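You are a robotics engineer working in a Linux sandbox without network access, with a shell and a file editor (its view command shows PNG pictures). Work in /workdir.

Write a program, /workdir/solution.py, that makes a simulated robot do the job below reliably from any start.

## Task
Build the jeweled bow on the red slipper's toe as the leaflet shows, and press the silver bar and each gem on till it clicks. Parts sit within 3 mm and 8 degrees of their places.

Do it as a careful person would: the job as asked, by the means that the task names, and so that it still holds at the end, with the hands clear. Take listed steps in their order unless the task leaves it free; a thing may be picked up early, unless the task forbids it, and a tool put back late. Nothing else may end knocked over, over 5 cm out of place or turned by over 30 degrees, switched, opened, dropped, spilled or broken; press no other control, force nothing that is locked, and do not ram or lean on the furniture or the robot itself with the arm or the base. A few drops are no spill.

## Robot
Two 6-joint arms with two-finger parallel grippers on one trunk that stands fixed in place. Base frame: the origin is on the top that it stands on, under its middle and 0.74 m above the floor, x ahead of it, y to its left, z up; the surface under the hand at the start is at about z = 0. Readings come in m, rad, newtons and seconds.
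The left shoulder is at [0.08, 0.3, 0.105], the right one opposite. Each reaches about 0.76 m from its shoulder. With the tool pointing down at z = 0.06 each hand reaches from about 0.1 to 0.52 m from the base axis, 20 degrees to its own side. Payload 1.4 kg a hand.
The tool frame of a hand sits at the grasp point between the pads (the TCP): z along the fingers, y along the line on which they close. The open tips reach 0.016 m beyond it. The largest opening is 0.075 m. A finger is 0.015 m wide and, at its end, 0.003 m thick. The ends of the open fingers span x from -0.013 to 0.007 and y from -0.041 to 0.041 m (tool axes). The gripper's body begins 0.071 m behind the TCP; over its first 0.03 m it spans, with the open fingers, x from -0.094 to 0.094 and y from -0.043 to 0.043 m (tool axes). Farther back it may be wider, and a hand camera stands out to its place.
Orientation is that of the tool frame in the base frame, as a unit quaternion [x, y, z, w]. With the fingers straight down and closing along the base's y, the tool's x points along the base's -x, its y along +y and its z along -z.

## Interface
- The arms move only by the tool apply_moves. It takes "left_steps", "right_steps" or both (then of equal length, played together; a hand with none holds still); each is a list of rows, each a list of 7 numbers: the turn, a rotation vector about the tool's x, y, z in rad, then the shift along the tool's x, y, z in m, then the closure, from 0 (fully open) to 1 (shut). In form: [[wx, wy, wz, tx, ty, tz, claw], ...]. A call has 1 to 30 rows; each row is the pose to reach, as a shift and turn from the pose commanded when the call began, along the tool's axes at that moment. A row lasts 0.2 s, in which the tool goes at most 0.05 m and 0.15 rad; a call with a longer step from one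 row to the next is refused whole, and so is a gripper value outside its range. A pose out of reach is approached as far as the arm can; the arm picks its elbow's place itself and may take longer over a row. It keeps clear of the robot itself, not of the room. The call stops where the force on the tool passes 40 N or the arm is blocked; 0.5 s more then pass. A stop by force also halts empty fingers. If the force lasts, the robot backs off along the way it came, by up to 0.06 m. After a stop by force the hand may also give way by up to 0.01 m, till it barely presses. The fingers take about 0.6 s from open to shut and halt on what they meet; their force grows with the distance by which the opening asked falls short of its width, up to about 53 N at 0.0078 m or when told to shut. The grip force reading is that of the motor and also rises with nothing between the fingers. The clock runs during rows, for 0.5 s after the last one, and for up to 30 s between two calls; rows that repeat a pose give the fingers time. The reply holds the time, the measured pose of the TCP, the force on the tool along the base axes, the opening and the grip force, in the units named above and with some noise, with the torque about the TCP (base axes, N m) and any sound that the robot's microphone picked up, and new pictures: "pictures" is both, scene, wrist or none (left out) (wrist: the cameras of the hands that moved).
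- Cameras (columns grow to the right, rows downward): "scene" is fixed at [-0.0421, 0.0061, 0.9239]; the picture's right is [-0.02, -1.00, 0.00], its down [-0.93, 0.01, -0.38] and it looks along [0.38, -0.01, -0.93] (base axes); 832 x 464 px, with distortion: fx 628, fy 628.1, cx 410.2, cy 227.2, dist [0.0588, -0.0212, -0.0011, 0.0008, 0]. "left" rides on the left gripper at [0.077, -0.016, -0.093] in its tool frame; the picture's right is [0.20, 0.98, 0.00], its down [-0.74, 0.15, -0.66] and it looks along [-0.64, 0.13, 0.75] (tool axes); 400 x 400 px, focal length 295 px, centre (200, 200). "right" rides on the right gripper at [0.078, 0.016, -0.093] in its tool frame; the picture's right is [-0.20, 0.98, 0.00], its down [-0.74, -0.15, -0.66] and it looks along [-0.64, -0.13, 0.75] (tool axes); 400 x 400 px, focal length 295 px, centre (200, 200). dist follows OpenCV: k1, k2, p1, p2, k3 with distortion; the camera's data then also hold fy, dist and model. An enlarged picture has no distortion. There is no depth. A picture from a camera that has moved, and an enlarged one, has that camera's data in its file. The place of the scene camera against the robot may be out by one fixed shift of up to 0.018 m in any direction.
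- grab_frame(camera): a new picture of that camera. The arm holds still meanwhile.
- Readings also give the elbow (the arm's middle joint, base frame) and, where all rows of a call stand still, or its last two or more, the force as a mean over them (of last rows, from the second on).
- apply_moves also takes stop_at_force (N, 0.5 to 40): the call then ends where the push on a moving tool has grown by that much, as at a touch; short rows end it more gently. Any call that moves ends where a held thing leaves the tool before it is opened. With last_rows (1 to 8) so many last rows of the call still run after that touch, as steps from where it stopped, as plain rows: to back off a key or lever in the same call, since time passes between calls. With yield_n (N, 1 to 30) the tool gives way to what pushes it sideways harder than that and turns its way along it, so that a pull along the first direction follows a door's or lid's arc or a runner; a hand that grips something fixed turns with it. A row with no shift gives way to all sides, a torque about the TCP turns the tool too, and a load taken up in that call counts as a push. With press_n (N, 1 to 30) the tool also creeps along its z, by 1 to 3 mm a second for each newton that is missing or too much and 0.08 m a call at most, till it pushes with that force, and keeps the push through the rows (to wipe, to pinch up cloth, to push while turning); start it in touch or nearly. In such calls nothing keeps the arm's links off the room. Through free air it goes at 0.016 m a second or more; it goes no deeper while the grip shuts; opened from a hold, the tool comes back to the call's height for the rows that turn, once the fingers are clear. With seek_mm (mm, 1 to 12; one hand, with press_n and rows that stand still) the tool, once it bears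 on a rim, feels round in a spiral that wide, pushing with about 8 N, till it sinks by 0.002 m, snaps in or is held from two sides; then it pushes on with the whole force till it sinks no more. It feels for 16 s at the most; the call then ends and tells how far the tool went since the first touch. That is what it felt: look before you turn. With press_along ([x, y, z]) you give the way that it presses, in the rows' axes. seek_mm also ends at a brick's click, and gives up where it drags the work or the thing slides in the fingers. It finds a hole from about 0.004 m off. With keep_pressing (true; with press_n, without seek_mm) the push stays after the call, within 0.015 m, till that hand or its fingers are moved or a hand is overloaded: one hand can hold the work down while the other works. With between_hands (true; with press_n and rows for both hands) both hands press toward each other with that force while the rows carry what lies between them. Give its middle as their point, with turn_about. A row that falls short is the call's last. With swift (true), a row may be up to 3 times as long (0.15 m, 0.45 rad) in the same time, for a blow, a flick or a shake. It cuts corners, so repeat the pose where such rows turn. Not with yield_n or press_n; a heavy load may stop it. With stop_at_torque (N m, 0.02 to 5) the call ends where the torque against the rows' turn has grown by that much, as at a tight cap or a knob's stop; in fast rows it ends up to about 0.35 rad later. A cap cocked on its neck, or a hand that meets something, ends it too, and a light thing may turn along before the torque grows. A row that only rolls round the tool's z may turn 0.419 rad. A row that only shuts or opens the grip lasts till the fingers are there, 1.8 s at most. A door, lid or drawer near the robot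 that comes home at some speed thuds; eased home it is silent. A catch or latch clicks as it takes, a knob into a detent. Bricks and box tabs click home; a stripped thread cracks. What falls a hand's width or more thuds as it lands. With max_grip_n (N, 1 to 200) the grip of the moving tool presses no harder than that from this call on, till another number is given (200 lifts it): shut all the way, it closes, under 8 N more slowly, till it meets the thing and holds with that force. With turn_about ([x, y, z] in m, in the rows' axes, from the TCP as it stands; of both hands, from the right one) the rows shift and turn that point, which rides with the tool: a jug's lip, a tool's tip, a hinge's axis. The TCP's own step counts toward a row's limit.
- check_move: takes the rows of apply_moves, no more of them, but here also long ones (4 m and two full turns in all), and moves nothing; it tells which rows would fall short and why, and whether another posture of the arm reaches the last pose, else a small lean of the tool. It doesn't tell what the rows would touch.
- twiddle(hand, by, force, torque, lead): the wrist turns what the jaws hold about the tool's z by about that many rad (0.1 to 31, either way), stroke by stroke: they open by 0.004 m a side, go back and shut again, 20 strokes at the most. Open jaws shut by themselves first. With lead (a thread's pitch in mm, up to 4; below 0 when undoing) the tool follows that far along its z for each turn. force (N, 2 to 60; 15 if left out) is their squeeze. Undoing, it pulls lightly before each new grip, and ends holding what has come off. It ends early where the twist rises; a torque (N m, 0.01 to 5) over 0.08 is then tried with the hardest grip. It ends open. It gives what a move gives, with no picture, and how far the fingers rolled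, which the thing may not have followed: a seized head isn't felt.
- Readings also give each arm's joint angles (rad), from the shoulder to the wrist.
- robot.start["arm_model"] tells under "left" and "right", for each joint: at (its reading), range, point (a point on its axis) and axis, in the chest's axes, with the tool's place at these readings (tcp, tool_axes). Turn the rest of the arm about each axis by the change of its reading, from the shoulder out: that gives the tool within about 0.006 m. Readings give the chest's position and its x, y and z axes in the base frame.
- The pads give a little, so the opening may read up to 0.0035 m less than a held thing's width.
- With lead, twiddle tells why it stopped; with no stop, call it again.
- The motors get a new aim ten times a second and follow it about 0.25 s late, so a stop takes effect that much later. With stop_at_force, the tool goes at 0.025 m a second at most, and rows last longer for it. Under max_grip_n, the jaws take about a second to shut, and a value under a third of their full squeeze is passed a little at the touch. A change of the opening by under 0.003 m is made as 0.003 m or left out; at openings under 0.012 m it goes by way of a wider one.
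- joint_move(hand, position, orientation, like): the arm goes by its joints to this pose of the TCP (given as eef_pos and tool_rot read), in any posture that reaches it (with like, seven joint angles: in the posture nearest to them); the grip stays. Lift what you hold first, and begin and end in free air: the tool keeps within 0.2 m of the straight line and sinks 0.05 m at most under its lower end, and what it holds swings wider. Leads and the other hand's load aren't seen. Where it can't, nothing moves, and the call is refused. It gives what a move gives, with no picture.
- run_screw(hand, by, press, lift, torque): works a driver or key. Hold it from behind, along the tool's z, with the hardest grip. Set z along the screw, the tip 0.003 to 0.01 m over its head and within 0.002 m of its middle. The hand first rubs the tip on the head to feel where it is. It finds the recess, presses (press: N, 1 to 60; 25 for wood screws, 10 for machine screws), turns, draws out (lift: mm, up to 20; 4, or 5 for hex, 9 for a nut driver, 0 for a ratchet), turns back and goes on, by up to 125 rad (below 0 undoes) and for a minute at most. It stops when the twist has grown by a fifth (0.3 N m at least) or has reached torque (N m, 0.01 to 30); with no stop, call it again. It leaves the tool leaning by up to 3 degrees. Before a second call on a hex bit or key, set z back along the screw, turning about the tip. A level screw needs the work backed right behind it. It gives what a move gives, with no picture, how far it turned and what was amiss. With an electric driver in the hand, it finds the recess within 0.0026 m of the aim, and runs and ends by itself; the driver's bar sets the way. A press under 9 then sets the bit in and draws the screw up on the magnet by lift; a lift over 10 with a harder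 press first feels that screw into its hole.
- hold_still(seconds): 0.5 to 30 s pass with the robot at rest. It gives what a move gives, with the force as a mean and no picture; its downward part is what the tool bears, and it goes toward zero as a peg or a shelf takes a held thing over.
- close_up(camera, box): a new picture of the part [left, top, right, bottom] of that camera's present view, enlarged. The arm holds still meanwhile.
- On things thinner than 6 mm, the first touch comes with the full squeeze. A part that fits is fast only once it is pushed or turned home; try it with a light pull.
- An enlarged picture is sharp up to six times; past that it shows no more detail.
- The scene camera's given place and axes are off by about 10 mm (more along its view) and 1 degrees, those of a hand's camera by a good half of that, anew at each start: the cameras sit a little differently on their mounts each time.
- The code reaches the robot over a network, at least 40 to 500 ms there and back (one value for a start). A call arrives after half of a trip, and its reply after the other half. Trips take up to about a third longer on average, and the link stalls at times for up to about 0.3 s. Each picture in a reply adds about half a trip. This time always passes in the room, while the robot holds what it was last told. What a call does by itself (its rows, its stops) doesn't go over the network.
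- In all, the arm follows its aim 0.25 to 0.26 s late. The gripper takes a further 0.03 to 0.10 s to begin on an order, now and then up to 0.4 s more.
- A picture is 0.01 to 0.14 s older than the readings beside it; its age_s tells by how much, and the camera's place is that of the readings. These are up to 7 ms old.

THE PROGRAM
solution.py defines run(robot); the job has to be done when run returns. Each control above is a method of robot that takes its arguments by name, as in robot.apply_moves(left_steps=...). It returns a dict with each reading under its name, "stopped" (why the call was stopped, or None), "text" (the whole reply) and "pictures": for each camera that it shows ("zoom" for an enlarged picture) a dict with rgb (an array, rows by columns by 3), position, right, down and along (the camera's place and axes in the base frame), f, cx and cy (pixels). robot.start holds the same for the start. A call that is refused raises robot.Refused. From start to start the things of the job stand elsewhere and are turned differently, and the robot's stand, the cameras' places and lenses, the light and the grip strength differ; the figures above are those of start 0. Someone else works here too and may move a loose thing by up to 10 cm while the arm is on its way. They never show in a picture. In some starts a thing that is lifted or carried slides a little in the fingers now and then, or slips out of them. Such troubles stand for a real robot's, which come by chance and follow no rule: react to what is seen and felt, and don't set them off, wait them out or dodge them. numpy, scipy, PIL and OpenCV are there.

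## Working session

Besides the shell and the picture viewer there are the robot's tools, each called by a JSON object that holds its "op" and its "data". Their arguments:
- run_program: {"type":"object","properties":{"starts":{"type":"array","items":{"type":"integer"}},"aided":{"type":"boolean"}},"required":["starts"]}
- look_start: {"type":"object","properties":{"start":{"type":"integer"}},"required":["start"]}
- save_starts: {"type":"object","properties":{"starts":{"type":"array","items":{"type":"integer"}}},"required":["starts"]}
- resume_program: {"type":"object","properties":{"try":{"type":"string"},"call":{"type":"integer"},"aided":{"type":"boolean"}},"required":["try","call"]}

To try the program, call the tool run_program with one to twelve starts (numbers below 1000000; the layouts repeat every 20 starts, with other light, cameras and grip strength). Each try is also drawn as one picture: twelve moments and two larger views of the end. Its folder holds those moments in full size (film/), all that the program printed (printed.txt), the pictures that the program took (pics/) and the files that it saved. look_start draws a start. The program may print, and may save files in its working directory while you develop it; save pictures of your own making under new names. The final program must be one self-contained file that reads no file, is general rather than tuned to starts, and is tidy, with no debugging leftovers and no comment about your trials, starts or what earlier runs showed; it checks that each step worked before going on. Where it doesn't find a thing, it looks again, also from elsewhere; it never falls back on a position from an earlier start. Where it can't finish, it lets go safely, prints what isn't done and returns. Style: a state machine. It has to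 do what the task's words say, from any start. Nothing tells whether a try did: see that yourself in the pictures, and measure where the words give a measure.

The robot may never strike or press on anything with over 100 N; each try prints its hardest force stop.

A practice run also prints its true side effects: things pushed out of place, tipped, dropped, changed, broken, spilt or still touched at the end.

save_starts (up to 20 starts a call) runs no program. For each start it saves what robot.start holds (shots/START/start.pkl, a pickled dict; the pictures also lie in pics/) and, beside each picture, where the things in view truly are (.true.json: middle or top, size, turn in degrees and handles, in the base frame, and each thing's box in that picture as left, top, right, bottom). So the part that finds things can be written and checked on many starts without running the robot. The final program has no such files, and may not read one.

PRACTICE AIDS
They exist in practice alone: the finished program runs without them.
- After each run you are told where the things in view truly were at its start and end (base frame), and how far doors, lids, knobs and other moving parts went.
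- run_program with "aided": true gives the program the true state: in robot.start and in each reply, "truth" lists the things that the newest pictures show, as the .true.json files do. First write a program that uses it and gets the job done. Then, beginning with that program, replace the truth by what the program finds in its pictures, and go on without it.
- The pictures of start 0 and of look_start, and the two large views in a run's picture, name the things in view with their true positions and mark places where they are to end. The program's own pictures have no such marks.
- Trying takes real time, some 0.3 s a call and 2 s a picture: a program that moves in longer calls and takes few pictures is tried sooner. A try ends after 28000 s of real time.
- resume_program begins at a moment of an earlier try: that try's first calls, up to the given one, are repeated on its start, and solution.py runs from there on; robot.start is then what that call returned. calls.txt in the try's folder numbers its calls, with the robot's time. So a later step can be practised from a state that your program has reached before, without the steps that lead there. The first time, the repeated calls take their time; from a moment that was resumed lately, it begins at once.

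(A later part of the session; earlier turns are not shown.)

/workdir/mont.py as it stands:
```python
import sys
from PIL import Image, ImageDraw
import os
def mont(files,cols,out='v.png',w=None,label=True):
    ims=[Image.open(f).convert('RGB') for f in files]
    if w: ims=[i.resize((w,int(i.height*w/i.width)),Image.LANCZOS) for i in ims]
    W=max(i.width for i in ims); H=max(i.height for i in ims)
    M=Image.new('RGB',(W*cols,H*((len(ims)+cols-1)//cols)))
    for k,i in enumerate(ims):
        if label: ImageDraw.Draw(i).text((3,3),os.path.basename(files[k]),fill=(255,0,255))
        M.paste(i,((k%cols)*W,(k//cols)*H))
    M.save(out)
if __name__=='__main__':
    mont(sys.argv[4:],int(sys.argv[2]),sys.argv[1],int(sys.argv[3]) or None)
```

View /workdir/v.png

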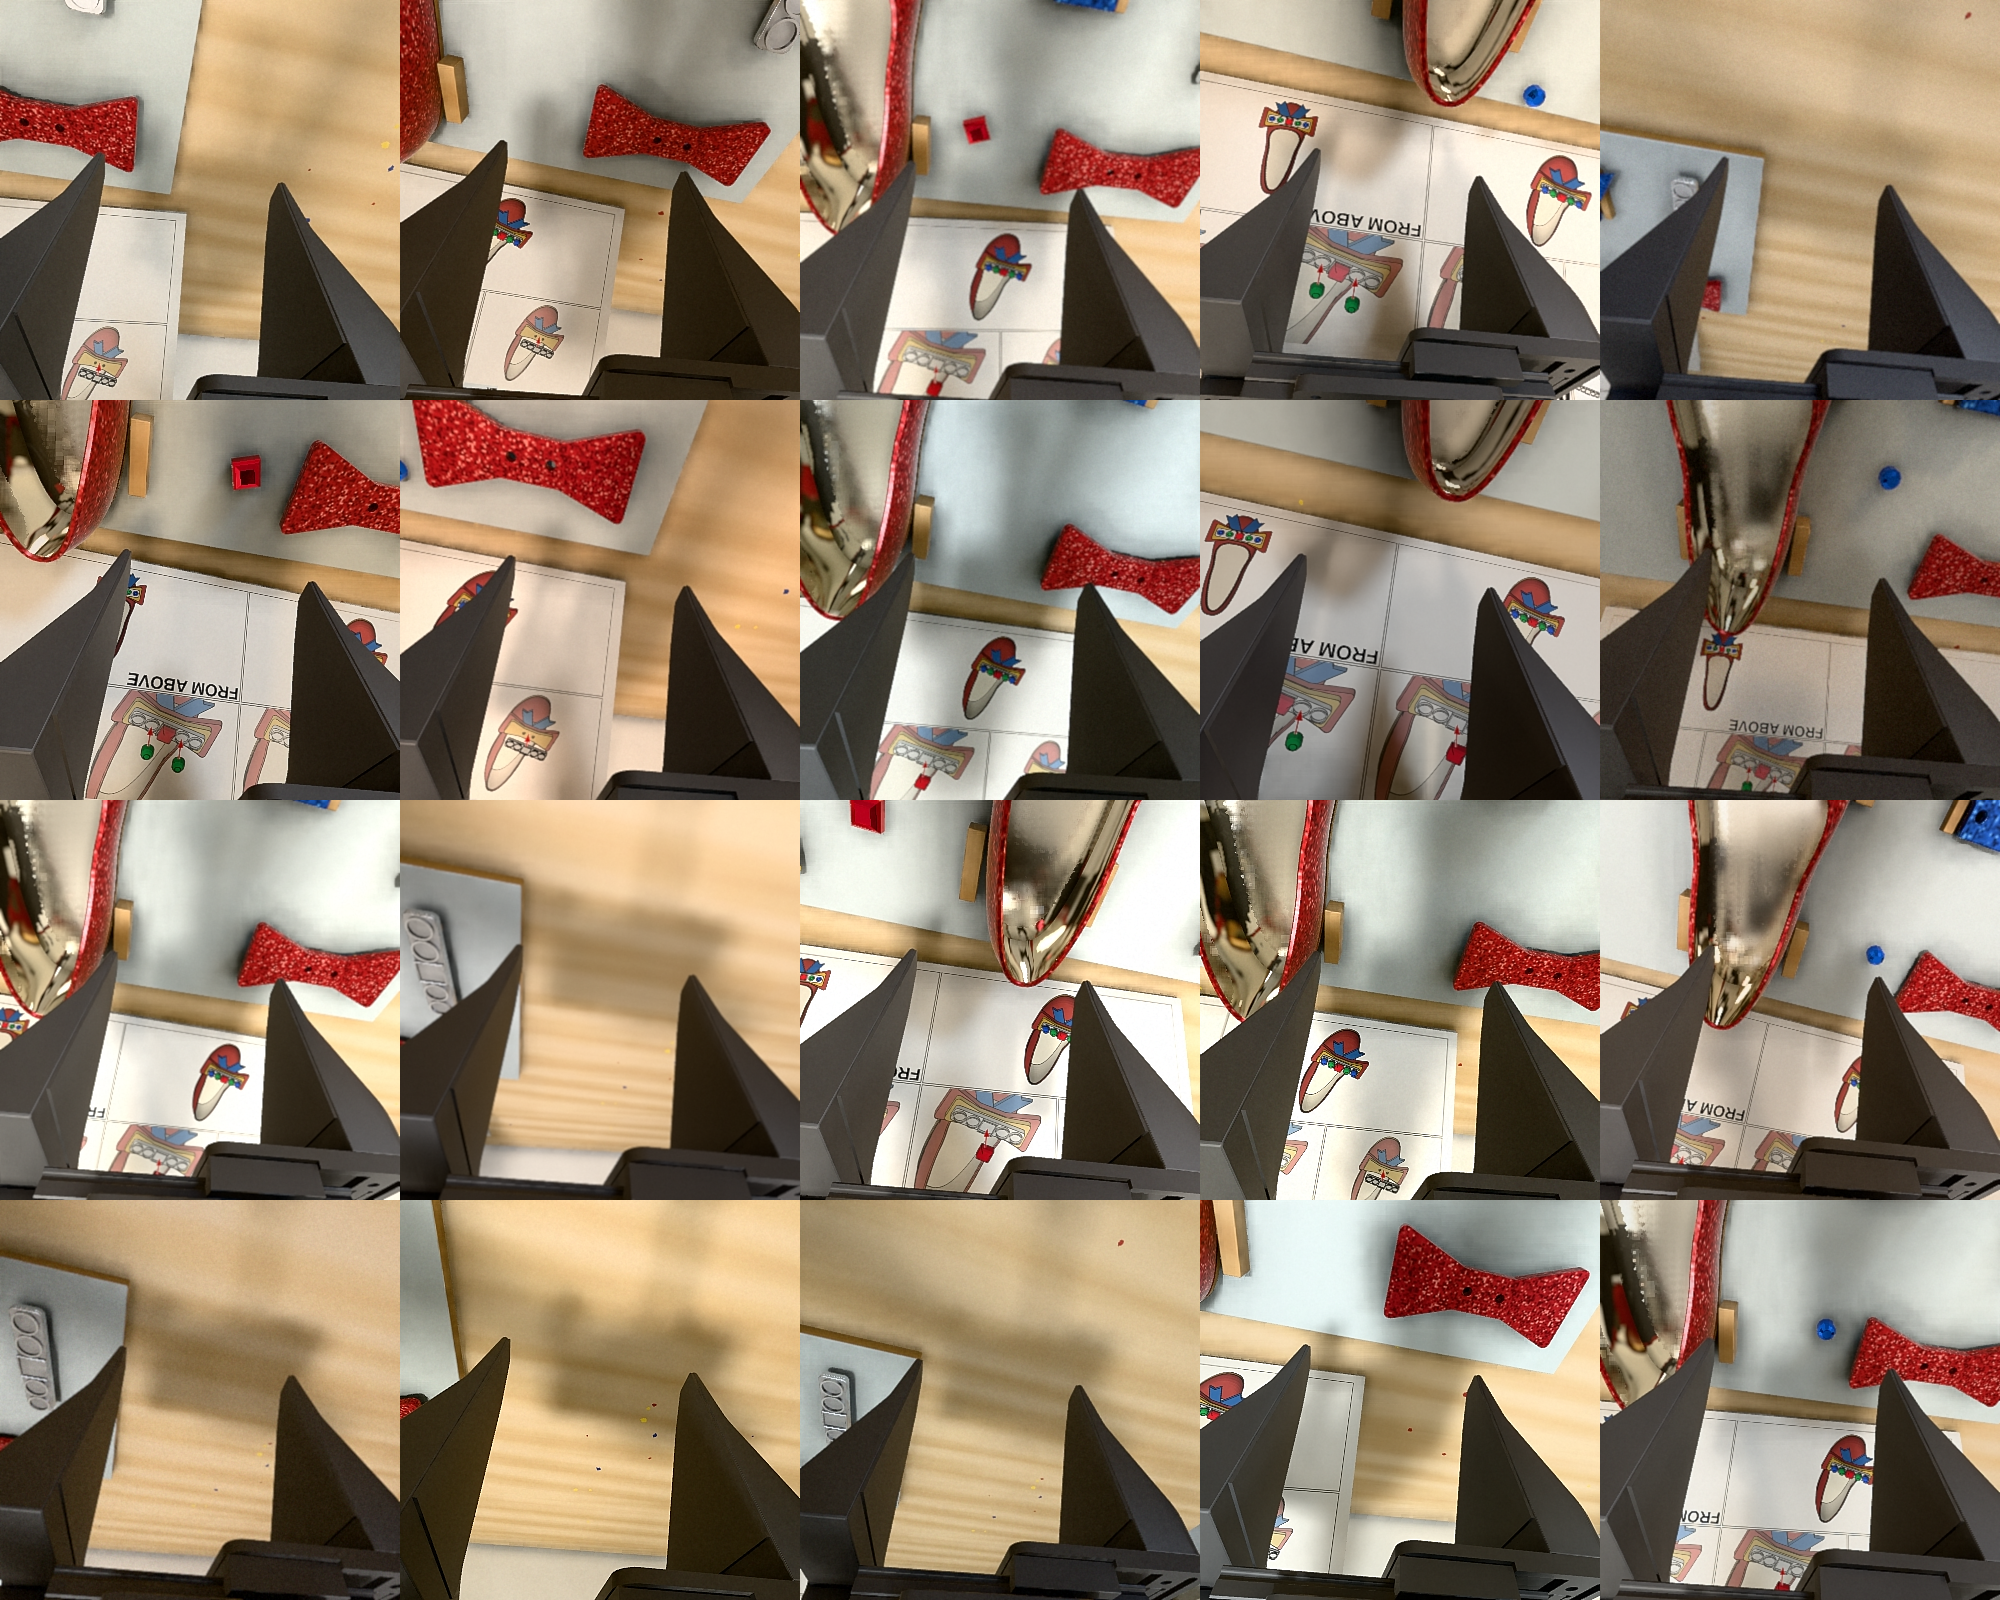

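```bash
cd /workdir; cat > solution.py <<'E'
import numpy as np, time
from scipy.spatial.transform import Rotation as Rot
np.set_printoptions(precision=2,suppress=True,linewidth=200)
def pose(r,h='left'):
    return Rot.from_quat(r[h+'_tool_rot']).as_matrix(), np.array(r[h+'_eef_pos'])
def run(robot):
    r=robot.start
    R0,p0=pose(r)
    tot=np.zeros(3)
    def mv(d,n=1,hold=0,**k):
        nonlocal tot
        d=np.array(d,float)
        rows=[[0,0,0,*(d*(i+1)/n),0] for i in range(n)]+[[0,0,0,*d,0]]*hold
        t=time.time()
        r=robot.apply_moves(left_steps=rows,**k)
        tot=tot+d
        R,p=pose(r)
        print('cmd',tot*1000,'meas',R0.T@(p-p0)*1000,'rot',np.degrees(Rot.from_matrix(R0.T@R).as_rotvec()),'F',r['left_wrist_force'],'t',r['t'],r['left_joint angles'],'%.2f'%(time.time()-t))
        return r
    r=mv([0,0,0]); print(r['text']); print(r.keys())
    mv([0.08,0,0],3)
    mv([0,0,0]);mv([0,0,0])
    for ax in range(3):
        print('axis',ax)
        for s in [1]*8+[-1]*14+[1]*6:
            d=np.zeros(3); d[ax]=s*0.001
            mv(d)
    print(robot.check_move(left_steps=[[0,0,0,0,-0.5,0,0]])['text'])
    print(robot.check_move(left_steps=[[0,0,0,0,-0.3,0,0]]))
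    r=robot.hold_still(seconds=2); print(r['text'])
    t=time.time(); r=robot.grab_frame(camera='left'); print(r['text'],time.time()-t)
    t=time.time(); r=robot.close_up(camera='left',box=[100,100,300,300]); print(r['text'],time.time()-t,r['pictures']['zoom']['rgb'].shape, r.keys())
    t=time.time(); r=robot.close_up(camera='left',box=[0,0,400,400]); print(r['text'],time.time()-t,r['pictures']['zoom']['rgb'].shape)
    t=time.time(); r=robot.close_up(camera='left',box=[0,100,400,200]); print(r['text'],time.time()-t,r['pictures']['zoom']['rgb'].shape)
E
```

```text
(no output)
```

{"op": "run_program", "data": {"starts": [0]}}

```text
start 0: the program ran to its end; ended at 72 s after 95 calls; force stops 0; side effects: none; picture: runs/004_start0/film.png
truly, at the start (base frame, m): ribbon tail piece middle [0.295, 0.135, 0.023], turned -90.0 degrees; large bow middle [0.425, 0.2, 0.024], turned -90.0 degrees; small bow middle [0.435, -0.18, 0.023], turned -90.0 degrees; setting bar middle [0.31, 0.23, 0.024], turned 0.0 degrees; square gem middle [0.361, -0.061, 0.018], turned 27.0 degrees; round gem middle [0.225, -0.272, 0.006], turned -150.0 degrees; round gem middle [0.267, -0.159, 0.021], turned 159.0 degrees; round gem middle [0.477, -0.252, 0.018], turned -75.0 degrees; round gem middle [0.471, 0.075, 0.018], turned 159.0 degrees; bow leaflet middle [0.614, 0.104, 0.133], turned -86.0 degrees; flat glitter slipper middle [0.36, 0.01, 0.048], turned -90.0 degrees; bow work board middle [0.36, 0.01, 0.014], turned -90.0 degrees
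truly, at the end (base frame, m): ribbon tail piece middle [0.295, 0.135, 0.023], turned -90.0 degrees; large bow middle [0.425, 0.2, 0.024], turned -90.0 degrees; small bow middle [0.435, -0.18, 0.023], turned -90.0 degrees; setting bar middle [0.31, 0.23, 0.024], turned 0.0 degrees; square gem middle [0.361, -0.061, 0.018], turned 27.0 degrees; round gem middle [0.225, -0.272, 0.006], turned -150.0 degrees; round gem middle [0.267, -0.159, 0.021], turned 159.0 degrees; round gem middle [0.477, -0.252, 0.018], turned -75.0 degrees; round gem middle [0.471, 0.075, 0.018], turned 159.0 degrees; flat glitter slipper middle [0.36, 0.01, 0.048], turned -90.0 degrees; bow work board middle [0.36, 0.01, 0.014], turned -90.0 degrees; bow leaflet middle [0.614, 0.104, 0.133], turned -86.0 degrees
0. -6.] meas [80.54 -0.7  -1.5 ] rot [ 0.    0.57 -0.23] F [-0.9, -0.8, -3.0] t 64.5 [0.014, 0.133, 0.0, 1.712, 1.323, 1.564, 0.021] 0.61
cmd [80.  0. -5.] meas [80.44 -0.7  -1.51] rot [-0.11  0.46 -0.23] F [0.9, -0.8, -1.3] t 65.3 [0.014, 0.133, 0.0, 1.712, 1.321, 1.564, 0.021] 0.50
cmd [80.  0. -4.] meas [80.24 -0.6  -1.51] rot [-0.11  0.46 -0.23] F [1.6, -0.8, -1.1] t 66.1 [0.014, 0.133, 0.0, 1.712, 1.321, 1.564, 0.021] 1.30
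cmd [80.  0. -3.] meas [80.14 -0.6  -1.41] rot [-0.11  0.46 -0.23] F [2.2, -1.2, -0.6] t 66.9 [0.014, 0.133, 0.0, 1.712, 1.319, 1.564, 0.021] 0.77
cmd [80.  0. -2.] meas [80.03 -0.5  -1.31] rot [-0.11  0.34 -0.23] F [2.8, -0.8, 0.4] t 67.7 [0.014, 0.133, 0.0, 1.712, 1.319, 1.564, 0.021] 0.78
cmd [80.  0. -1.] meas [79.83 -0.5  -1.22] rot [-0.11  0.34 -0.23] F [2.1, -0.9, 1.0] t 68.4 [0.014, 0.133, 0.0, 1.712, 1.318, 1.564, 0.021] 0.61
cmd [80.  0.  0.] meas [79.22 -0.59 -0.73] rot [ 0.    0.23 -0.23] F [2.9, 0.2, 1.6] t 69.2 [0.014, 0.133, 0.0, 1.714, 1.316, 1.564, 0.021] 0.70
left hand would fall short: row 1 (row 1: joint 4 at its end (1 is at the shoulder); short by 0.19 m and 0.0 rad; no clear posture reaches the last pose from here; it does with the tool turned by [-0.367, -0.367, 0.0] rad about the base axes)
{'stopped': None, 'text': 'every row is in reach', 'every row is in reach': '', 'pictures': {}}
t: 71.9
left_eef_pos: [0.3179, 0.2942, 0.1182]
left_tool_rot: [-0.004, 1.0, -0.004, -0.01]
left_wrist_force: [3.1, -0.8, 1.4]
left_mean force: [2.9, -0.63, 1.51]
left_wrist_torque: [-0.05, 0.03, 0.04]
left_width: 0.0751
left_grip_force: 0.1
left_joint angles: [0.014, 0.133, 0.0, 1.714, 1.316, 1.564, 0.021]
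left_elbow: [0.115, 0.2992, 0.3673]
right_eef_pos: [0.3945, -0.2959, 0.1233]
right_tool_rot: [0.002, 1.0, 0.004, -0.019]
right_wrist_force: [0.5, 0.4, 0.1]
right_mean force: [-0.1, -0.06, -0.03]
right_wrist_torque: [0.03, 0.02, 0.01]
right_width: 0.0751
right_grip_force: 0.1
right_joint angles: [0.007, 0.456, 0.0, 1.276, 1.449, 1.564, 0.01]
right_elbow: [0.196, -0.299, 0.342]
chest position: [-0.0001, 0.0, 0.1052]
chest axes: [[1.0, 0.0, 0.0], [0.0, 1.0, 0.0], [0.0, 0.0, 1.0]]
taken 1.2825052738189697
2.00 times; it has an f, cx and cy of its own 0.408449649810791 (400, 400, 3) dict_keys(['stopped', 'text', '2.00 times; it has an f, cx and cy of its own', 'pictures'])
1.00 times; it has an f, cx and cy of its own 0.43985605239868164 (400, 400, 3)
1.00 times; it has an f, cx and cy of its own 0.47594594955444336 (400, 400, 3)
```

```bash
cd /workdir; cut -c1-170 runs/004_start0/printed.txt | head -112 | sed -n '1,2p;21,112p'
```

```text
cmd [0. 0. 0.] meas [-0.1 -0.3  0. ] rot [0. 0. 0.] F [0.5, 0.7, 0.1] t 0.8 [0.01, 0.443, 0.0, 1.319, 1.395, 1.564, 0.012] 0.48
t: 0.8
left joints allow a turn about the tool's z of: [2.094, -2.094]
chest position: [-0.0001, 0.0, 0.1052]
chest axes: [[1.0, 0.0, 0.0], [0.0, 1.0, 0.0], [0.0, 0.0, 1.0]]
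dict_keys(['stopped', 'text', 't', 'left_eef_pos', 'left_tool_rot', 'left_wrist_force', 'left_mean force', 'left_wrist_torque', 'left_width', 'left_grip_force', 'left_joi
cmd [80.  0.  0.] meas [79.2   0.81  0.26] rot [-0.    0.57  0.11] F [5.7, -0.4, 1.5] t 1.9 [0.01, 0.138, 0.0, 1.712, 1.316, 1.564, 0.012] 0.71
cmd [80.  0.  0.] meas [79.5   0.82  0.27] rot [-0.    0.57  0.11] F [4.1, -0.8, 1.4] t 2.8 [0.01, 0.138, 0.0, 1.712, 1.318, 1.564, 0.012] 0.50
cmd [80.  0.  0.] meas [79.5   0.82  0.27] rot [-0.    0.57  0.11] F [4.3, -0.5, 1.8] t 3.5 [0.01, 0.138, 0.0, 1.712, 1.318, 1.564, 0.012] 0.49
axis 0
cmd [81.  0.  0.] meas [80.21  1.12  0.08] rot [-0.    0.46  0.11] F [6.2, 0.0, 2.5] t 4.3 [0.01, 0.133, 0.0, 1.717, 1.316, 1.564, 0.012] 0.52
cmd [82.  0.  0.] meas [80.9   1.12  0.39] rot [-0.12  0.57  0.11] F [3.6, -0.2, 1.4] t 5.1 [0.01, 0.133, 0.0, 1.721, 1.316, 1.564, 0.012] 0.47
cmd [83.  0.  0.] meas [82.39  0.43  1.02] rot [-0.12  0.57  0.23] F [4.8, 0.1, 1.9] t 5.9 [0.012, 0.126, 0.0, 1.731, 1.311, 1.564, 0.012] 1.53
cmd [84.  0.  0.] meas [83.29  0.84  1.03] rot [-0.12  0.57  0.11] F [4.4, 1.0, 2.1] t 6.6 [0.01, 0.122, 0.0, 1.733, 1.312, 1.564, 0.012] 0.68
cmd [85.  0.  0.] meas [84.4   0.74  0.65] rot [-0.12  0.57  0.11] F [5.6, 0.2, 1.7] t 7.4 [0.01, 0.119, 0.0, 1.737, 1.312, 1.564, 0.012] 0.70
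cmd [86.  0.  0.] meas [84.8   0.24  0.46] rot [-0.12  0.57  0.23] F [7.0, 0.3, 0.9] t 8.2 [0.012, 0.117, 0.0, 1.738, 1.312, 1.564, 0.012] 0.71
cmd [87.  0.  0.] meas [86.    0.74  0.37] rot [-0.12  0.46  0.11] F [3.9, -0.3, 0.8] t 9.0 [0.01, 0.112, 0.0, 1.744, 1.312, 1.564, 0.012] 0.70
cmd [88.  0.  0.] meas [87.49  0.45  1.  ] rot [-0.12  0.46  0.23] F [2.9, -0.9, 0.3] t 9.8 [0.012, 0.106, 0.0, 1.751, 1.309, 1.564, 0.012] 0.72
cmd [87.  0.  0.] meas [87.59  0.75  1.  ] rot [-0.    0.57  0.11] F [0.9, 0.3, -0.8] t 10.5 [0.01, 0.106, 0.0, 1.751, 1.309, 1.564, 0.012] 0.70
cmd [86.  0.  0.] meas [87.49  0.35  1.  ] rot [-0.    0.57  0.23] F [0.6, -0.4, -0.3] t 11.3 [0.012, 0.106, 0.0, 1.751, 1.309, 1.564, 0.012] 1.39
cmd [85.  0.  0.] meas [87.49  0.75  1.1 ] rot [-0.    0.57  0.11] F [-1.6, -0.3, -1.4] t 12.1 [0.01, 0.106, 0.0, 1.751, 1.309, 1.564, 0.012] 0.66
cmd [84.  0.  0.] meas [87.39  0.85  0.99] rot [-0.    0.57  0.11] F [-2.7, -0.8, -1.7] t 12.9 [0.01, 0.106, 0.0, 1.751, 1.309, 1.564, 0.012] 0.64
cmd [83.  0.  0.] meas [87.29  0.85  0.99] rot [-0.    0.57  0.11] F [-3.2, 0.1, -2.0] t 13.6 [0.01, 0.106, 0.0, 1.751, 1.309, 1.564, 0.012] 0.78
cmd [82.  0.  0.] meas [86.1   0.84  0.37] rot [-0.    0.46  0.11] F [-5.3, 0.0, -3.7] t 14.4 [0.01, 0.108, 0.0, 1.745, 1.309, 1.564, 0.012] 0.77
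cmd [81.  0.  0.] meas [85.1   0.24  0.56] rot [-0.    0.46  0.23] F [-2.6, 0.3, -1.0] t 15.2 [0.012, 0.112, 0.0, 1.742, 1.309, 1.564, 0.012] 0.76
cmd [80.  0.  0.] meas [83.8   0.73  0.54] rot [-0.    0.46  0.23] F [-3.7, 0.7, -2.5] t 16.0 [0.012, 0.117, 0.0, 1.738, 1.309, 1.564, 0.012] 0.53
cmd [79.  0.  0.] meas [81.71  1.02 -0.1 ] rot [-0.    0.12  0.11] F [0.3, 0.2, 0.9] t 16.8 [0.01, 0.12, 0.0, 1.73, 1.309, 1.564, 0.012] 1.20
cmd [78.  0.  0.] meas [81.7   0.32  0.41] rot [-0.    0.23  0.23] F [-3.9, -0.3, -2.0] t 17.5 [0.012, 0.124, 0.0, 1.728, 1.309, 1.564, 0.012] 0.49
cmd [77.  0.  0.] meas [81.3   0.53  0.7 ] rot [-0.    0.23  0.11] F [-3.4, 0.5, -1.5] t 18.4 [0.01, 0.126, 0.0, 1.726, 1.309, 1.564, 0.012] 0.65
cmd [76.  0.  0.] meas [78.51  0.21 -0.04] rot [-0.12  0.    0.23] F [-1.6, 0.3, 0.1] t 19.1 [0.012, 0.131, 0.0, 1.717, 1.309, 1.564, 0.012] 0.63
cmd [75.  0.  0.] meas [78.31  0.61 -0.05] rot [-0.12  0.11  0.11] F [-4.0, 0.3, -1.6] t 19.9 [0.012, 0.133, 0.0, 1.716, 1.309, 1.564, 0.012] 0.64
cmd [74.  0.  0.] meas [76.9   0.6   0.23] rot [-0.12  0.11  0.11] F [-3.7, 1.0, -1.6] t 20.7 [0.01, 0.138, 0.0, 1.71, 1.309, 1.564, 0.012] 0.64
cmd [75.  0.  0.] meas [76.9   0.6   0.23] rot [-0.12  0.    0.11] F [-2.8, -0.7, -1.7] t 21.5 [0.01, 0.138, 0.0, 1.71, 1.309, 1.564, 0.012] 0.52
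cmd [76.  0.  0.] meas [76.91  0.6   0.13] rot [-0.12  0.    0.11] F [-2.7, -0.4, -0.3] t 22.2 [0.01, 0.138, 0.0, 1.71, 1.309, 1.564, 0.012] 1.40
cmd [77.  0.  0.] meas [76.91  0.6   0.13] rot [-0.12  0.    0.11] F [0.4, 0.4, -0.3] t 23.0 [0.01, 0.138, 0.0, 1.71, 1.309, 1.564, 0.012] 0.67
cmd [78.  0.  0.] meas [77.01  0.5   0.03] rot [-0.12  0.    0.11] F [0.9, 0.2, 0.2] t 23.8 [0.01, 0.138, 0.0, 1.71, 1.309, 1.564, 0.012] 0.65
cmd [79.  0.  0.] meas [77.11  0.1  -0.07] rot [-0.12  0.12  0.23] F [2.7, 0.6, 0.5] t 24.6 [0.012, 0.138, 0.0, 1.712, 1.309, 1.564, 0.012] 0.56
cmd [80.  0.  0.] meas [78.49  0.82  0.85] rot [-0.    0.23  0.11] F [4.3, 0.5, 1.6] t 25.4 [0.01, 0.136, 0.0, 1.717, 1.309, 1.564, 0.012] 0.53
axis 1
cmd [80.  1.  0.] meas [78.49  0.82  0.85] rot [-0.    0.23  0.11] F [2.6, 0.1, 0.8] t 26.2 [0.01, 0.136, 0.0, 1.717, 1.309, 1.564, 0.012] 0.49
cmd [80.  2.  0.] meas [78.69  1.02  0.85] rot [-0.    0.23 -0.  ] F [2.1, 0.1, 0.0] t 27.0 [0.009, 0.136, 0.0, 1.717, 1.309, 1.564, 0.012] 0.52
cmd [80.  3.  0.] meas [78.69  1.32  0.85] rot [-0.    0.23 -0.  ] F [3.6, -0.4, 1.8] t 27.8 [0.007, 0.136, 0.0, 1.717, 1.309, 1.564, 0.012] 1.24
cmd [80.  4.  0.] meas [78.69  2.42  0.94] rot [ 0.    0.34 -0.12] F [2.6, -1.1, 1.0] t 28.6 [0.005, 0.136, 0.0, 1.717, 1.309, 1.564, 0.01] 0.49
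cmd [80.  5.  0.] meas [78.68  3.32  0.93] rot [-0.11  0.23 -0.23] F [2.6, 0.0, 2.0] t 29.4 [0.002, 0.136, 0.0, 1.717, 1.309, 1.564, 0.007] 0.52
cmd [80.  6.  0.] meas [78.68  3.42  0.93] rot [-0.11  0.23 -0.23] F [3.3, -1.2, 0.4] t 30.1 [0.002, 0.136, 0.0, 1.717, 1.309, 1.564, 0.007] 0.52
cmd [80.  7.  0.] meas [78.58  5.42  0.82] rot [-0.11  0.23 -0.12] F [2.9, -1.2, 1.6] t 30.9 [-0.005, 0.136, 0.0, 1.717, 1.309, 1.564, 0.0] 0.55
cmd [80.  8.  0.] meas [78.67  6.52  0.91] rot [ 0.    0.34 -0.23] F [2.4, -1.2, 1.4] t 31.7 [-0.009, 0.136, 0.0, 1.717, 1.309, 1.564, -0.003] 0.48
cmd [80.  7.  0.] meas [78.67  6.42  0.91] rot [ 0.    0.34 -0.23] F [2.4, -0.2, 1.2] t 32.5 [-0.009, 0.136, 0.0, 1.717, 1.309, 1.564, -0.003] 0.47
cmd [80.  6.  0.] meas [78.87  5.72  1.02] rot [ 0.    0.23 -0.12] F [2.3, -1.4, 0.6] t 33.2 [-0.007, 0.136, 0.0, 1.717, 1.309, 1.564, -0.002] 1.33
cmd [80.  5.  0.] meas [78.87  5.32  1.02] rot [-0.12  0.23 -0.  ] F [3.4, 1.2, 0.6] t 34.0 [-0.005, 0.136, 0.0, 1.717, 1.309, 1.564, -0.002] 0.49
cmd [80.  4.  0.] meas [78.67  5.32  0.92] rot [-0.    0.23  0.11] F [2.8, 0.9, 0.4] t 34.8 [-0.003, 0.136, 0.0, 1.717, 1.309, 1.564, -0.002] 0.49
cmd [80.  3.  0.] meas [78.68  4.92  0.92] rot [-0.    0.23  0.11] F [2.3, 0.9, 1.0] t 35.6 [-0.002, 0.134, 0.0, 1.719, 1.309, 1.564, 0.0] 0.64
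cmd [80.  2.  0.] meas [78.78  4.02  1.03] rot [-0.    0.23  0.23] F [2.4, 0.9, 0.5] t 36.3 [0.0, 0.134, 0.0, 1.719, 1.309, 1.564, 0.0] 0.69
cmd [80.  1.  0.] meas [78.78  2.62  1.04] rot [-0.    0.23  0.23] F [3.0, 0.2, 0.6] t 37.1 [0.003, 0.134, 0.0, 1.719, 1.309, 1.564, 0.003] 0.79
cmd [80.  0.  0.] meas [78.79  2.22  1.04] rot [-0.    0.23  0.23] F [2.4, 0.6, 0.7] t 37.9 [0.005, 0.134, 0.0, 1.719, 1.309, 1.564, 0.005] 0.46
cmd [80. -1.  0.] meas [78.79  1.02  0.95] rot [-0.12  0.34  0.34] F [3.3, 0.9, 1.3] t 38.7 [0.01, 0.134, 0.0, 1.719, 1.309, 1.564, 0.009] 1.34
cmd [80. -2.  0.] meas [78.99  0.22  0.96] rot [-0.12  0.34  0.23] F [2.5, 1.4, 0.8] t 39.4 [0.012, 0.134, 0.0, 1.719, 1.309, 1.564, 0.012] 0.62
cmd [80. -3.  0.] meas [79.   -1.18  0.87] rot [-0.12  0.34  0.23] F [3.6, 0.7, 1.2] t 40.2 [0.017, 0.134, 0.0, 1.719, 1.309, 1.564, 0.017] 0.62
cmd [80. -4.  0.] meas [79.1  -1.58  0.88] rot [-0.12  0.34  0.23] F [2.7, 1.0, 1.1] t 41.0 [0.017, 0.134, 0.0, 1.719, 1.309, 1.564, 0.019] 0.64
cmd [80. -5.  0.] meas [79.11 -3.58  1.  ] rot [-0.12  0.34  0.23] F [3.0, 1.7, 1.2] t 41.8 [0.024, 0.134, 0.0, 1.719, 1.309, 1.564, 0.024] 0.63
cmd [80. -6.  0.] meas [79.21 -3.58  1.  ] rot [-0.12  0.34  0.23] F [3.0, 0.7, 1.7] t 42.6 [0.024, 0.134, 0.0, 1.719, 1.309, 1.564, 0.024] 0.47
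cmd [80. -5.  0.] meas [79.21 -3.58  1.1 ] rot [-0.12  0.34  0.23] F [3.5, 0.9, 0.4] t 43.4 [0.024, 0.134, 0.0, 1.719, 1.309, 1.564, 0.024] 0.63
cmd [80. -4.  0.] meas [79.21 -3.48  1.1 ] rot [-0.12  0.34  0.23] F [4.1, 1.2, 0.7] t 44.1 [0.024, 0.134, 0.0, 1.719, 1.309, 1.564, 0.024] 1.37
cmd [80. -3.  0.] meas [79.21 -3.08  1.09] rot [-0.    0.23  0.11] F [3.2, 1.3, 0.5] t 44.9 [0.023, 0.134, 0.0, 1.719, 1.309, 1.564, 0.024] 0.63
cmd [80. -2.  0.] meas [79.2  -2.18  1.09] rot [-0.    0.23 -0.  ] F [3.2, -0.4, 0.1] t 45.7 [0.021, 0.134, 0.0, 1.719, 1.309, 1.564, 0.024] 0.62
cmd [80. -1.  0.] meas [79.2  -1.68  1.08] rot [-0.11  0.23 -0.12] F [2.3, -1.2, 0.4] t 46.5 [0.019, 0.134, 0.0, 1.719, 1.309, 1.564, 0.023] 0.63
cmd [80.  0.  0.] meas [79.1  -1.58  0.98] rot [-0.11  0.34 -0.12] F [1.3, -1.5, 0.4] t 47.2 [0.017, 0.134, 0.0, 1.719, 1.309, 1.564, 0.023] 0.62
axis 2
cmd [80.  0.  1.] meas [79.09 -1.48  1.38] rot [ 0.    0.23 -0.12] F [1.1, -0.3, 0.9] t 48.0 [0.017, 0.134, 0.0, 1.721, 1.307, 1.564, 0.023] 0.63
cmd [80.  0.  2.] meas [79.09 -1.28  1.68] rot [ 0.    0.23 -0.12] F [6.8, -0.8, 1.5] t 48.9 [0.017, 0.134, 0.0, 1.723, 1.306, 1.564, 0.023] 0.73
cmd [80.  0.  3.] meas [79.37 -0.97  2.78] rot [ 0.    0.34 -0.12] F [3.4, -1.1, 1.3] t 49.7 [0.016, 0.134, 0.0, 1.728, 1.302, 1.564, 0.021] 1.21
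cmd [80.  0.  4.] meas [79.16 -0.96  3.28] rot [-0.11  0.34 -0.12] F [2.7, -1.6, 2.0] t 50.5 [0.016, 0.134, 0.0, 1.73, 1.3, 1.564, 0.021] 0.49
cmd [80.  0.  5.] meas [79.74 -0.85  4.68] rot [-0.11  0.46 -0.12] F [4.2, -0.2, 3.5] t 51.3 [0.016, 0.134, 0.0, 1.735, 1.297, 1.564, 0.021] 0.57
cmd [80.  0.  6.] meas [79.12 -0.74  5.67] rot [-0.11  0.23 -0.12] F [1.2, -0.7, 1.6] t 52.0 [0.016, 0.134, 0.0, 1.738, 1.29, 1.564, 0.021] 0.50
cmd [80.  0.  7.] meas [79.7  -0.83  6.98] rot [ 0.    0.34 -0.12] F [3.2, -0.9, 2.6] t 52.8 [0.016, 0.134, 0.0, 1.744, 1.286, 1.564, 0.021] 0.51
cmd [80.  0.  8.] meas [79.39 -0.83  7.48] rot [ 0.    0.23 -0.12] F [2.4, -0.4, 1.0] t 53.6 [0.016, 0.134, 0.0, 1.745, 1.283, 1.564, 0.021] 0.47
cmd [80.  0.  7.] meas [79.49 -0.73  7.48] rot [ 0.    0.34 -0.23] F [1.8, -0.1, 2.1] t 54.4 [0.016, 0.134, 0.0, 1.745, 1.283, 1.564, 0.021] 0.61
cmd [80.  0.  6.] meas [79.7  -0.73  7.38] rot [ 0.    0.34 -0.23] F [2.0, -0.7, 0.6] t 55.2 [0.016, 0.134, 0.0, 1.745, 1.285, 1.564, 0.021] 1.37
cmd [80.  0.  5.] meas [79.8  -0.73  7.28] rot [ 0.    0.34 -0.23] F [0.5, -0.6, -1.0] t 56.0 [0.016, 0.134, 0.0, 1.745, 1.285, 1.564, 0.021] 0.64
cmd [80.  0.  4.] meas [80.   -0.73  7.19] rot [ 0.    0.34 -0.23] F [0.1, -0.2, -1.5] t 56.8 [0.016, 0.134, 0.0, 1.745, 1.286, 1.564, 0.021] 0.65
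cmd [80.  0.  3.] meas [80.3  -0.73  7.09] rot [ 0.    0.46 -0.23] F [0.5, -1.2, -1.8] t 57.6 [0.016, 0.134, 0.0, 1.745, 1.288, 1.564, 0.021] 0.69
cmd [80.  0.  2.] meas [81.2  -0.53  6.81] rot [ 0.    0.69 -0.23] F [-0.3, -0.6, -2.4] t 58.3 [0.016, 0.133, 0.0, 1.745, 1.292, 1.564, 0.021] 0.67
cmd [80.  0.  1.] meas [80.33 -0.64  4.99] rot [ 0.    0.57 -0.23] F [-1.2, -0.9, -2.3] t 59.1 [0.014, 0.134, 0.0, 1.737, 1.297, 1.564, 0.021] 0.57
cmd [80.  0.  0.] meas [81.14 -0.74  4.61] rot [-0.11  0.69 -0.23] F [-2.9, -2.1, -3.0] t 59.9 [0.014, 0.134, 0.0, 1.737, 1.3, 1.564, 0.021] 0.51
cmd [80.  0. -1.] meas [80.96 -0.75  3.6 ] rot [-0.11  0.69 -0.23] F [-0.5, -0.9, -2.4] t 60.7 [0.014, 0.133, 0.0, 1.731, 1.306, 1.564, 0.021] 1.21
cmd [80.  0. -2.] meas [81.08 -0.66  2.3 ] rot [-0.11  0.69 -0.23] F [-0.8, -0.8, -2.3] t 61.5 [0.014, 0.133, 0.0, 1.728, 1.309, 1.564, 0.021] 0.50
cmd [80.  0. -3.] meas [80.88 -0.66  2.3 ] rot [-0.11  0.69 -0.23] F [0.0, -0.6, -1.9] t 62.2 [0.014, 0.133, 0.0, 1.728, 1.309, 1.564, 0.021] 0.48
cmd [80.  0. -4.] meas [80.89 -0.37  1.5 ] rot [-0.11  0.69 -0.23] F [-1.0, -0.2, -2.4] t 63.0 [0.014, 0.133, 0.0, 1.723, 1.312, 1.564, 0.021] 0.46
cmd [80.  0. -5.] meas [80.82 -0.68 -0.2 ] rot [ 0.    0.57 -0.23] F [-1.0, -1.3, -1.9] t 63.8 [0.014, 0.133, 0.0, 1.719, 1.318, 1.564, 0.021] 0.47
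cmd [80.  0. -6.] meas [80.54 -0.7  -1.5 ] rot [ 0.    0.57 -0.23] F [-0.9, -0.8, -3.0] t 64.5 [0.014, 0.133, 0.0, 1.712, 1.323, 1.564, 0.021] 0.61
cmd [80.  0. -5.] meas [80.44 -0.7  -1.51] rot [-0.11  0.46 -0.23] F [0.9, -0.8, -1.3] t 65.3 [0.014, 0.133, 0.0, 1.712, 1.321, 1.564, 0.021] 0.50
cmd [80.  0. -4.] meas [80.24 -0.6  -1.51] rot [-0.11  0.46 -0.23] F [1.6, -0.8, -1.1] t 66.1 [0.014, 0.133, 0.0, 1.712, 1.321, 1.564, 0.021] 1.30
cmd [80.  0. -3.] meas [80.14 -0.6  -1.41] rot [-0.11  0.46 -0.23] F [2.2, -1.2, -0.6] t 66.9 [0.014, 0.133, 0.0, 1.712, 1.319, 1.564, 0.021] 0.77
cmd [80.  0. -2.] meas [80.03 -0.5  -1.31] rot [-0.11  0.34 -0.23] F [2.8, -0.8, 0.4] t 67.7 [0.014, 0.133, 0.0, 1.712, 1.319, 1.564, 0.021] 0.78
```

```bash
cd /workdir; cat > solution.py <<'E'
import numpy as np, json
from PIL import Image
def run(robot):
    tr=robot.start['truth']
    p=robot.start['pictures']['scene']
    B=np.array([t for t in tr if 'board' in t['name']][0]['centre']); B[2]=0
    robot.apply_moves(left_steps=[[0,0,0,0,0.01*i,-0.02*i,0] for i in range(1,11)])
    def proj(X):
        d=np.array(X)-p['position']; z=d@p['along']
        return p['cx']+p['f']*(d@p['right'])/z, p['cy']+p['f']*(d@p['down'])/z
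    def z(X,w=138):
        u,v=proj(X); h=w*464/832
        u=np.clip(u,w/2,832-w/2); v=np.clip(v,h/2,464-h/2)
        box=[u-w/2,v-h/2,u+w/2,v+h/2]
        r=robot.close_up(camera='scene',box=[int(b) for b in box])
    robot.close_up(camera='scene',box=[0,0,832,464])
    for q in [(.12,.28,.012),(.12,-.28,.012),(-.12,-.28,.012),(-.12,.28,.012),(-.065,.125,.025),(.065,.19,.027),(.075,-.19,.026),(-.05,.22,.028),(-.05,0,.06),(.05,0,.05),(-.05,-.17,.015),(0,0,0.04)]:
        z(B+q)
E
```

```text
(no output)
```

{"op": "run_program", "data": {"starts": [6,0,12,7], "aided": true}}

```text
start 6: the program ran to its end; ended at 6 s after 14 calls; force stops 0; side effects: none; picture: runs/005_start6/film.png
truly, at the start (base frame, m): ribbon tail piece middle [0.245, 0.185, 0.023], turned -90.0 degrees; large bow middle [0.375, 0.25, 0.024], turned -90.0 degrees; small bow middle [0.385, -0.13, 0.023], turned -90.0 degrees; setting bar middle [0.26, 0.28, 0.024], turned 0.0 degrees; square gem middle [0.368, -0.052, 0.018], turned 178.0 degrees; round gem middle [0.192, -0.126, 0.018], turned -116.0 degrees; round gem middle [0.343, -0.196, 0.018], turned -43.0 degrees; round gem middle [0.182, -0.06, 0.006], turned 98.0 degrees; round gem middle [0.401, 0.167, 0.018], turned 60.0 degrees; bow leaflet middle [0.555, 0.119, 0.133], turned -91.0 degrees; flat glitter slipper middle [0.31, 0.06, 0.048], turned -90.0 degrees; bow work board middle [0.31, 0.06, 0.014], turned -90.0 degrees
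truly, at the end (base frame, m): ribbon tail piece middle [0.245, 0.185, 0.023], turned -90.0 degrees; large bow middle [0.375, 0.25, 0.024], turned -90.0 degrees; small bow middle [0.385, -0.13, 0.023], turned -90.0 degrees; setting bar middle [0.26, 0.28, 0.024], turned 0.0 degrees; square gem middle [0.368, -0.052, 0.018], turned 178.0 degrees; round gem middle [0.192, -0.126, 0.018], turned -116.0 degrees; round gem middle [0.343, -0.196, 0.018], turned -43.0 degrees; round gem middle [0.182, -0.06, 0.006], turned 98.0 degrees; round gem middle [0.401, 0.167, 0.018], turned 60.0 degrees; bow leaflet middle [0.555, 0.119, 0.133], turned -91.0 degrees; flat glitter slipper middle [0.31, 0.06, 0.048], turned -90.0 degrees; bow work board middle [0.31, 0.06, 0.014], turned -90.0 degrees

start 0: the program ran to its end; ended at 2 s after 14 calls; force stops 0; side effects: none; picture: runs/005_start0/film.png
truly, at the start (base frame, m): ribbon tail piece middle [0.295, 0.135, 0.023], turned -90.0 degrees; large bow middle [0.425, 0.2, 0.024], turned -90.0 degrees; small bow middle [0.435, -0.18, 0.023], turned -90.0 degrees; setting bar middle [0.31, 0.23, 0.024], turned 0.0 degrees; square gem middle [0.361, -0.061, 0.018], turned 27.0 degrees; round gem middle [0.225, -0.272, 0.006], turned -150.0 degrees; round gem middle [0.267, -0.159, 0.021], turned 159.0 degrees; round gem middle [0.477, -0.252, 0.018], turned -75.0 degrees; round gem middle [0.471, 0.075, 0.018], turned 159.0 degrees; bow leaflet middle [0.614, 0.104, 0.133], turned -86.0 degrees; flat glitter slipper middle [0.36, 0.01, 0.048], turned -90.0 degrees; bow work board middle [0.36, 0.01, 0.014], turned -90.0 degrees
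truly, at the end (base frame, m): ribbon tail piece middle [0.295, 0.135, 0.023], turned -90.0 degrees; large bow middle [0.425, 0.2, 0.024], turned -90.0 degrees; small bow middle [0.435, -0.18, 0.023], turned -90.0 degrees; setting bar middle [0.31, 0.23, 0.024], turned 0.0 degrees; square gem middle [0.361, -0.061, 0.018], turned 27.0 degrees; round gem middle [0.225, -0.272, 0.006], turned -150.0 degrees; round gem middle [0.267, -0.159, 0.021], turned 159.0 degrees; round gem middle [0.477, -0.252, 0.018], turned -75.0 degrees; round gem middle [0.471, 0.075, 0.018], turned 159.0 degrees; bow leaflet middle [0.614, 0.104, 0.133], turned -86.0 degrees; flat glitter slipper middle [0.36, 0.01, 0.048], turned -90.0 degrees; bow work board middle [0.36, 0.01, 0.014], turned -90.0 degrees

start 12: the program ran to its end; ended at 3 s after 14 calls; force stops 0; side effects: none; picture: runs/005_start12/film.png
truly, at the start (base frame, m): ribbon tail piece middle [0.245, 0.435, 0.023], turned -90.0 degrees; large bow middle [0.375, 0.5, 0.024], turned -90.0 degrees; small bow middle [0.385, 0.12, 0.023], turned -90.0 degrees; setting bar middle [0.26, 0.53, 0.024], turned 0.0 degrees; square gem middle [0.362, 0.211, 0.018], turned -93.0 degrees; round gem middle [0.219, 0.134, 0.021], turned 55.0 degrees; round gem middle [0.179, 0.075, 0.006], turned -68.0 degrees; round gem middle [0.215, 0.044, 0.018], turned 5.0 degrees; round gem middle [0.312, 0.183, 0.021], turned 132.0 degrees; flat glitter slipper middle [0.31, 0.31, 0.048], turned -90.0 degrees; bow work board middle [0.31, 0.31, 0.014], turned -90.0 degrees; bow leaflet middle [0.559, 0.264, 0.133], turned -87.0 degrees
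truly, at the end (base frame, m): ribbon tail piece middle [0.245, 0.435, 0.023], turned -90.0 degrees; large bow middle [0.375, 0.5, 0.024], turned -90.0 degrees; small bow middle [0.385, 0.12, 0.023], turned -90.0 degrees; setting bar middle [0.26, 0.53, 0.024], turned 0.0 degrees; square gem middle [0.362, 0.211, 0.018], turned -93.0 degrees; round gem middle [0.219, 0.134, 0.021], turned 55.0 degrees; round gem middle [0.179, 0.075, 0.006], turned -68.0 degrees; round gem middle [0.215, 0.044, 0.018], turned 5.0 degrees; round gem middle [0.312, 0.183, 0.021], turned 132.0 degrees; flat glitter slipper middle [0.31, 0.31, 0.048], turned -90.0 degrees; bow work board middle [0.31, 0.31, 0.014], turned -90.0 degrees; bow leaflet middle [0.559, 0.264, 0.133], turned -87.0 degrees

start 7: the program ran to its end; ended at 4 s after 14 calls; force stops 0; side effects: none; picture: runs/005_start7/film.png
truly, at the start (base frame, m): ribbon tail piece middle [0.295, 0.335, 0.023], turned -90.0 degrees; large bow middle [0.425, 0.4, 0.024], turned -90.0 degrees; small bow middle [0.435, 0.02, 0.023], turned -90.0 degrees; setting bar middle [0.31, 0.43, 0.024], turned 0.0 degrees; square gem middle [0.386, 0.127, 0.018], turned -86.0 degrees; round gem middle [0.268, 0.019, 0.021], turned 157.0 degrees; round gem middle [0.32, -0.018, 0.021], turned -66.0 degrees; round gem middle [0.395, -0.115, 0.006], turned -45.0 degrees; round gem middle [0.476, -0.003, 0.018], turned -168.0 degrees; flat glitter slipper middle [0.36, 0.21, 0.048], turned -90.0 degrees; bow work board middle [0.36, 0.21, 0.014], turned -90.0 degrees; bow leaflet middle [0.62, 0.23, 0.133], turned -88.0 degrees
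truly, at the end (base frame, m): ribbon tail piece middle [0.295, 0.335, 0.023], turned -90.0 degrees; large bow middle [0.425, 0.4, 0.024], turned -90.0 degrees; small bow middle [0.435, 0.02, 0.023], turned -90.0 degrees; setting bar middle [0.31, 0.43, 0.024], turned 0.0 degrees; square gem middle [0.386, 0.127, 0.018], turned -86.0 degrees; round gem middle [0.268, 0.019, 0.021], turned 157.0 degrees; round gem middle [0.32, -0.018, 0.021], turned -66.0 degrees; round gem middle [0.395, -0.115, 0.006], turned -45.0 degrees; round gem middle [0.476, -0.003, 0.018], turned -168.0 degrees; flat glitter slipper middle [0.36, 0.21, 0.048], turned -90.0 degrees; bow work board middle [0.36, 0.21, 0.014], turned -90.0 degrees; bow leaflet middle [0.62, 0.23, 0.133], turned -88.0 degrees
```

```bash
cd /workdir; mkdir -p dev; cat > dev/cv.py <<'E'
import numpy as np, json, cv2, glob
from PIL import Image
from scipy.spatial.transform import Rotation as Rot
np.set_printoptions(precision=4,suppress=True,linewidth=200)
class Pic:
    def __init__(s,path):
        j=json.load(open(path.replace('.png','.json'))); s.j=j
        s.rgb=np.array(Image.open(path).convert('RGB'))
        R=np.array([j['right'],j['down'],j['along']]).T
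        u,_,vt=np.linalg.svd(R); s.R0=u@vt; s.p0=np.array(j['position'])
        s.R,s.p=s.R0.copy(),s.p0.copy()
        s.f,s.cx,s.cy=j['f'],j['cx'],j['cy']
    def set(s,x):
        s.R=s.R0@Rot.from_rotvec(x[:3]).as_matrix(); s.p=s.p0+x[3:]
    def proj(s,X):
        d=(np.asarray(X)-s.p)@s.R
        return np.stack([s.cx+s.f*d[...,0]/d[...,2],s.cy+s.f*d[...,1]/d[...,2]],-1)
    def ray(s,uv):
        uv=np.asarray(uv,float)
        d=np.stack([(uv[...,0]-s.cx)/s.f,(uv[...,1]-s.cy)/s.f,np.ones(uv.shape[:-1])],-1)
        return d@s.R.T
    def onz(s,uv,z):
        d=s.ray(uv); return s.p+d*((z-s.p[2])/d[...,2])[...,None]
    def rect(s,c,z,hx,hy,res):
        # picture: up = +x, left = +y
        xs=c[0]+hx-np.arange(int(2*hx/res)+1)*res; ys=c[1]+hy-np.arange(int(2*hy/res)+1)*res
        X=np.stack([*np.meshgrid(xs,ys,indexing='ij'),np.full((len(xs),len(ys)),z)],-1)
        uv=s.proj(X).astype(np.float32)
        return cv2.remap(s.rgb,uv[...,0],uv[...,1],cv2.INTER_CUBIC)
E
for s in 6 0 12 7; do python3 mont.py c$s.png 4 416 runs/005_start$s/pics/00{2,3,4,5}_zoom.png; done; python3 mont.py v.png 1 0 c6.png c0.png c12.png c7.png; rm c*.png; ls runs/005_start6/pics
```

```text
000_left.json
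000_left.png
000_right.json
000_right.png
000_scene.json
000_scene.png
002_zoom.json
002_zoom.png
003_zoom.json
003_zoom.png
004_zoom.json
004_zoom.png
005_zoom.json
005_zoom.png
006_zoom.json
006_zoom.png
007_zoom.json
007_zoom.png
008_zoom.json
008_zoom.png
009_zoom.json
009_zoom.png
010_zoom.json
010_zoom.png
011_zoom.json
011_zoom.png
012_zoom.json
012_zoom.png
014_zoom.json
014_zoom.png
015_zoom.json
015_zoom.png
```

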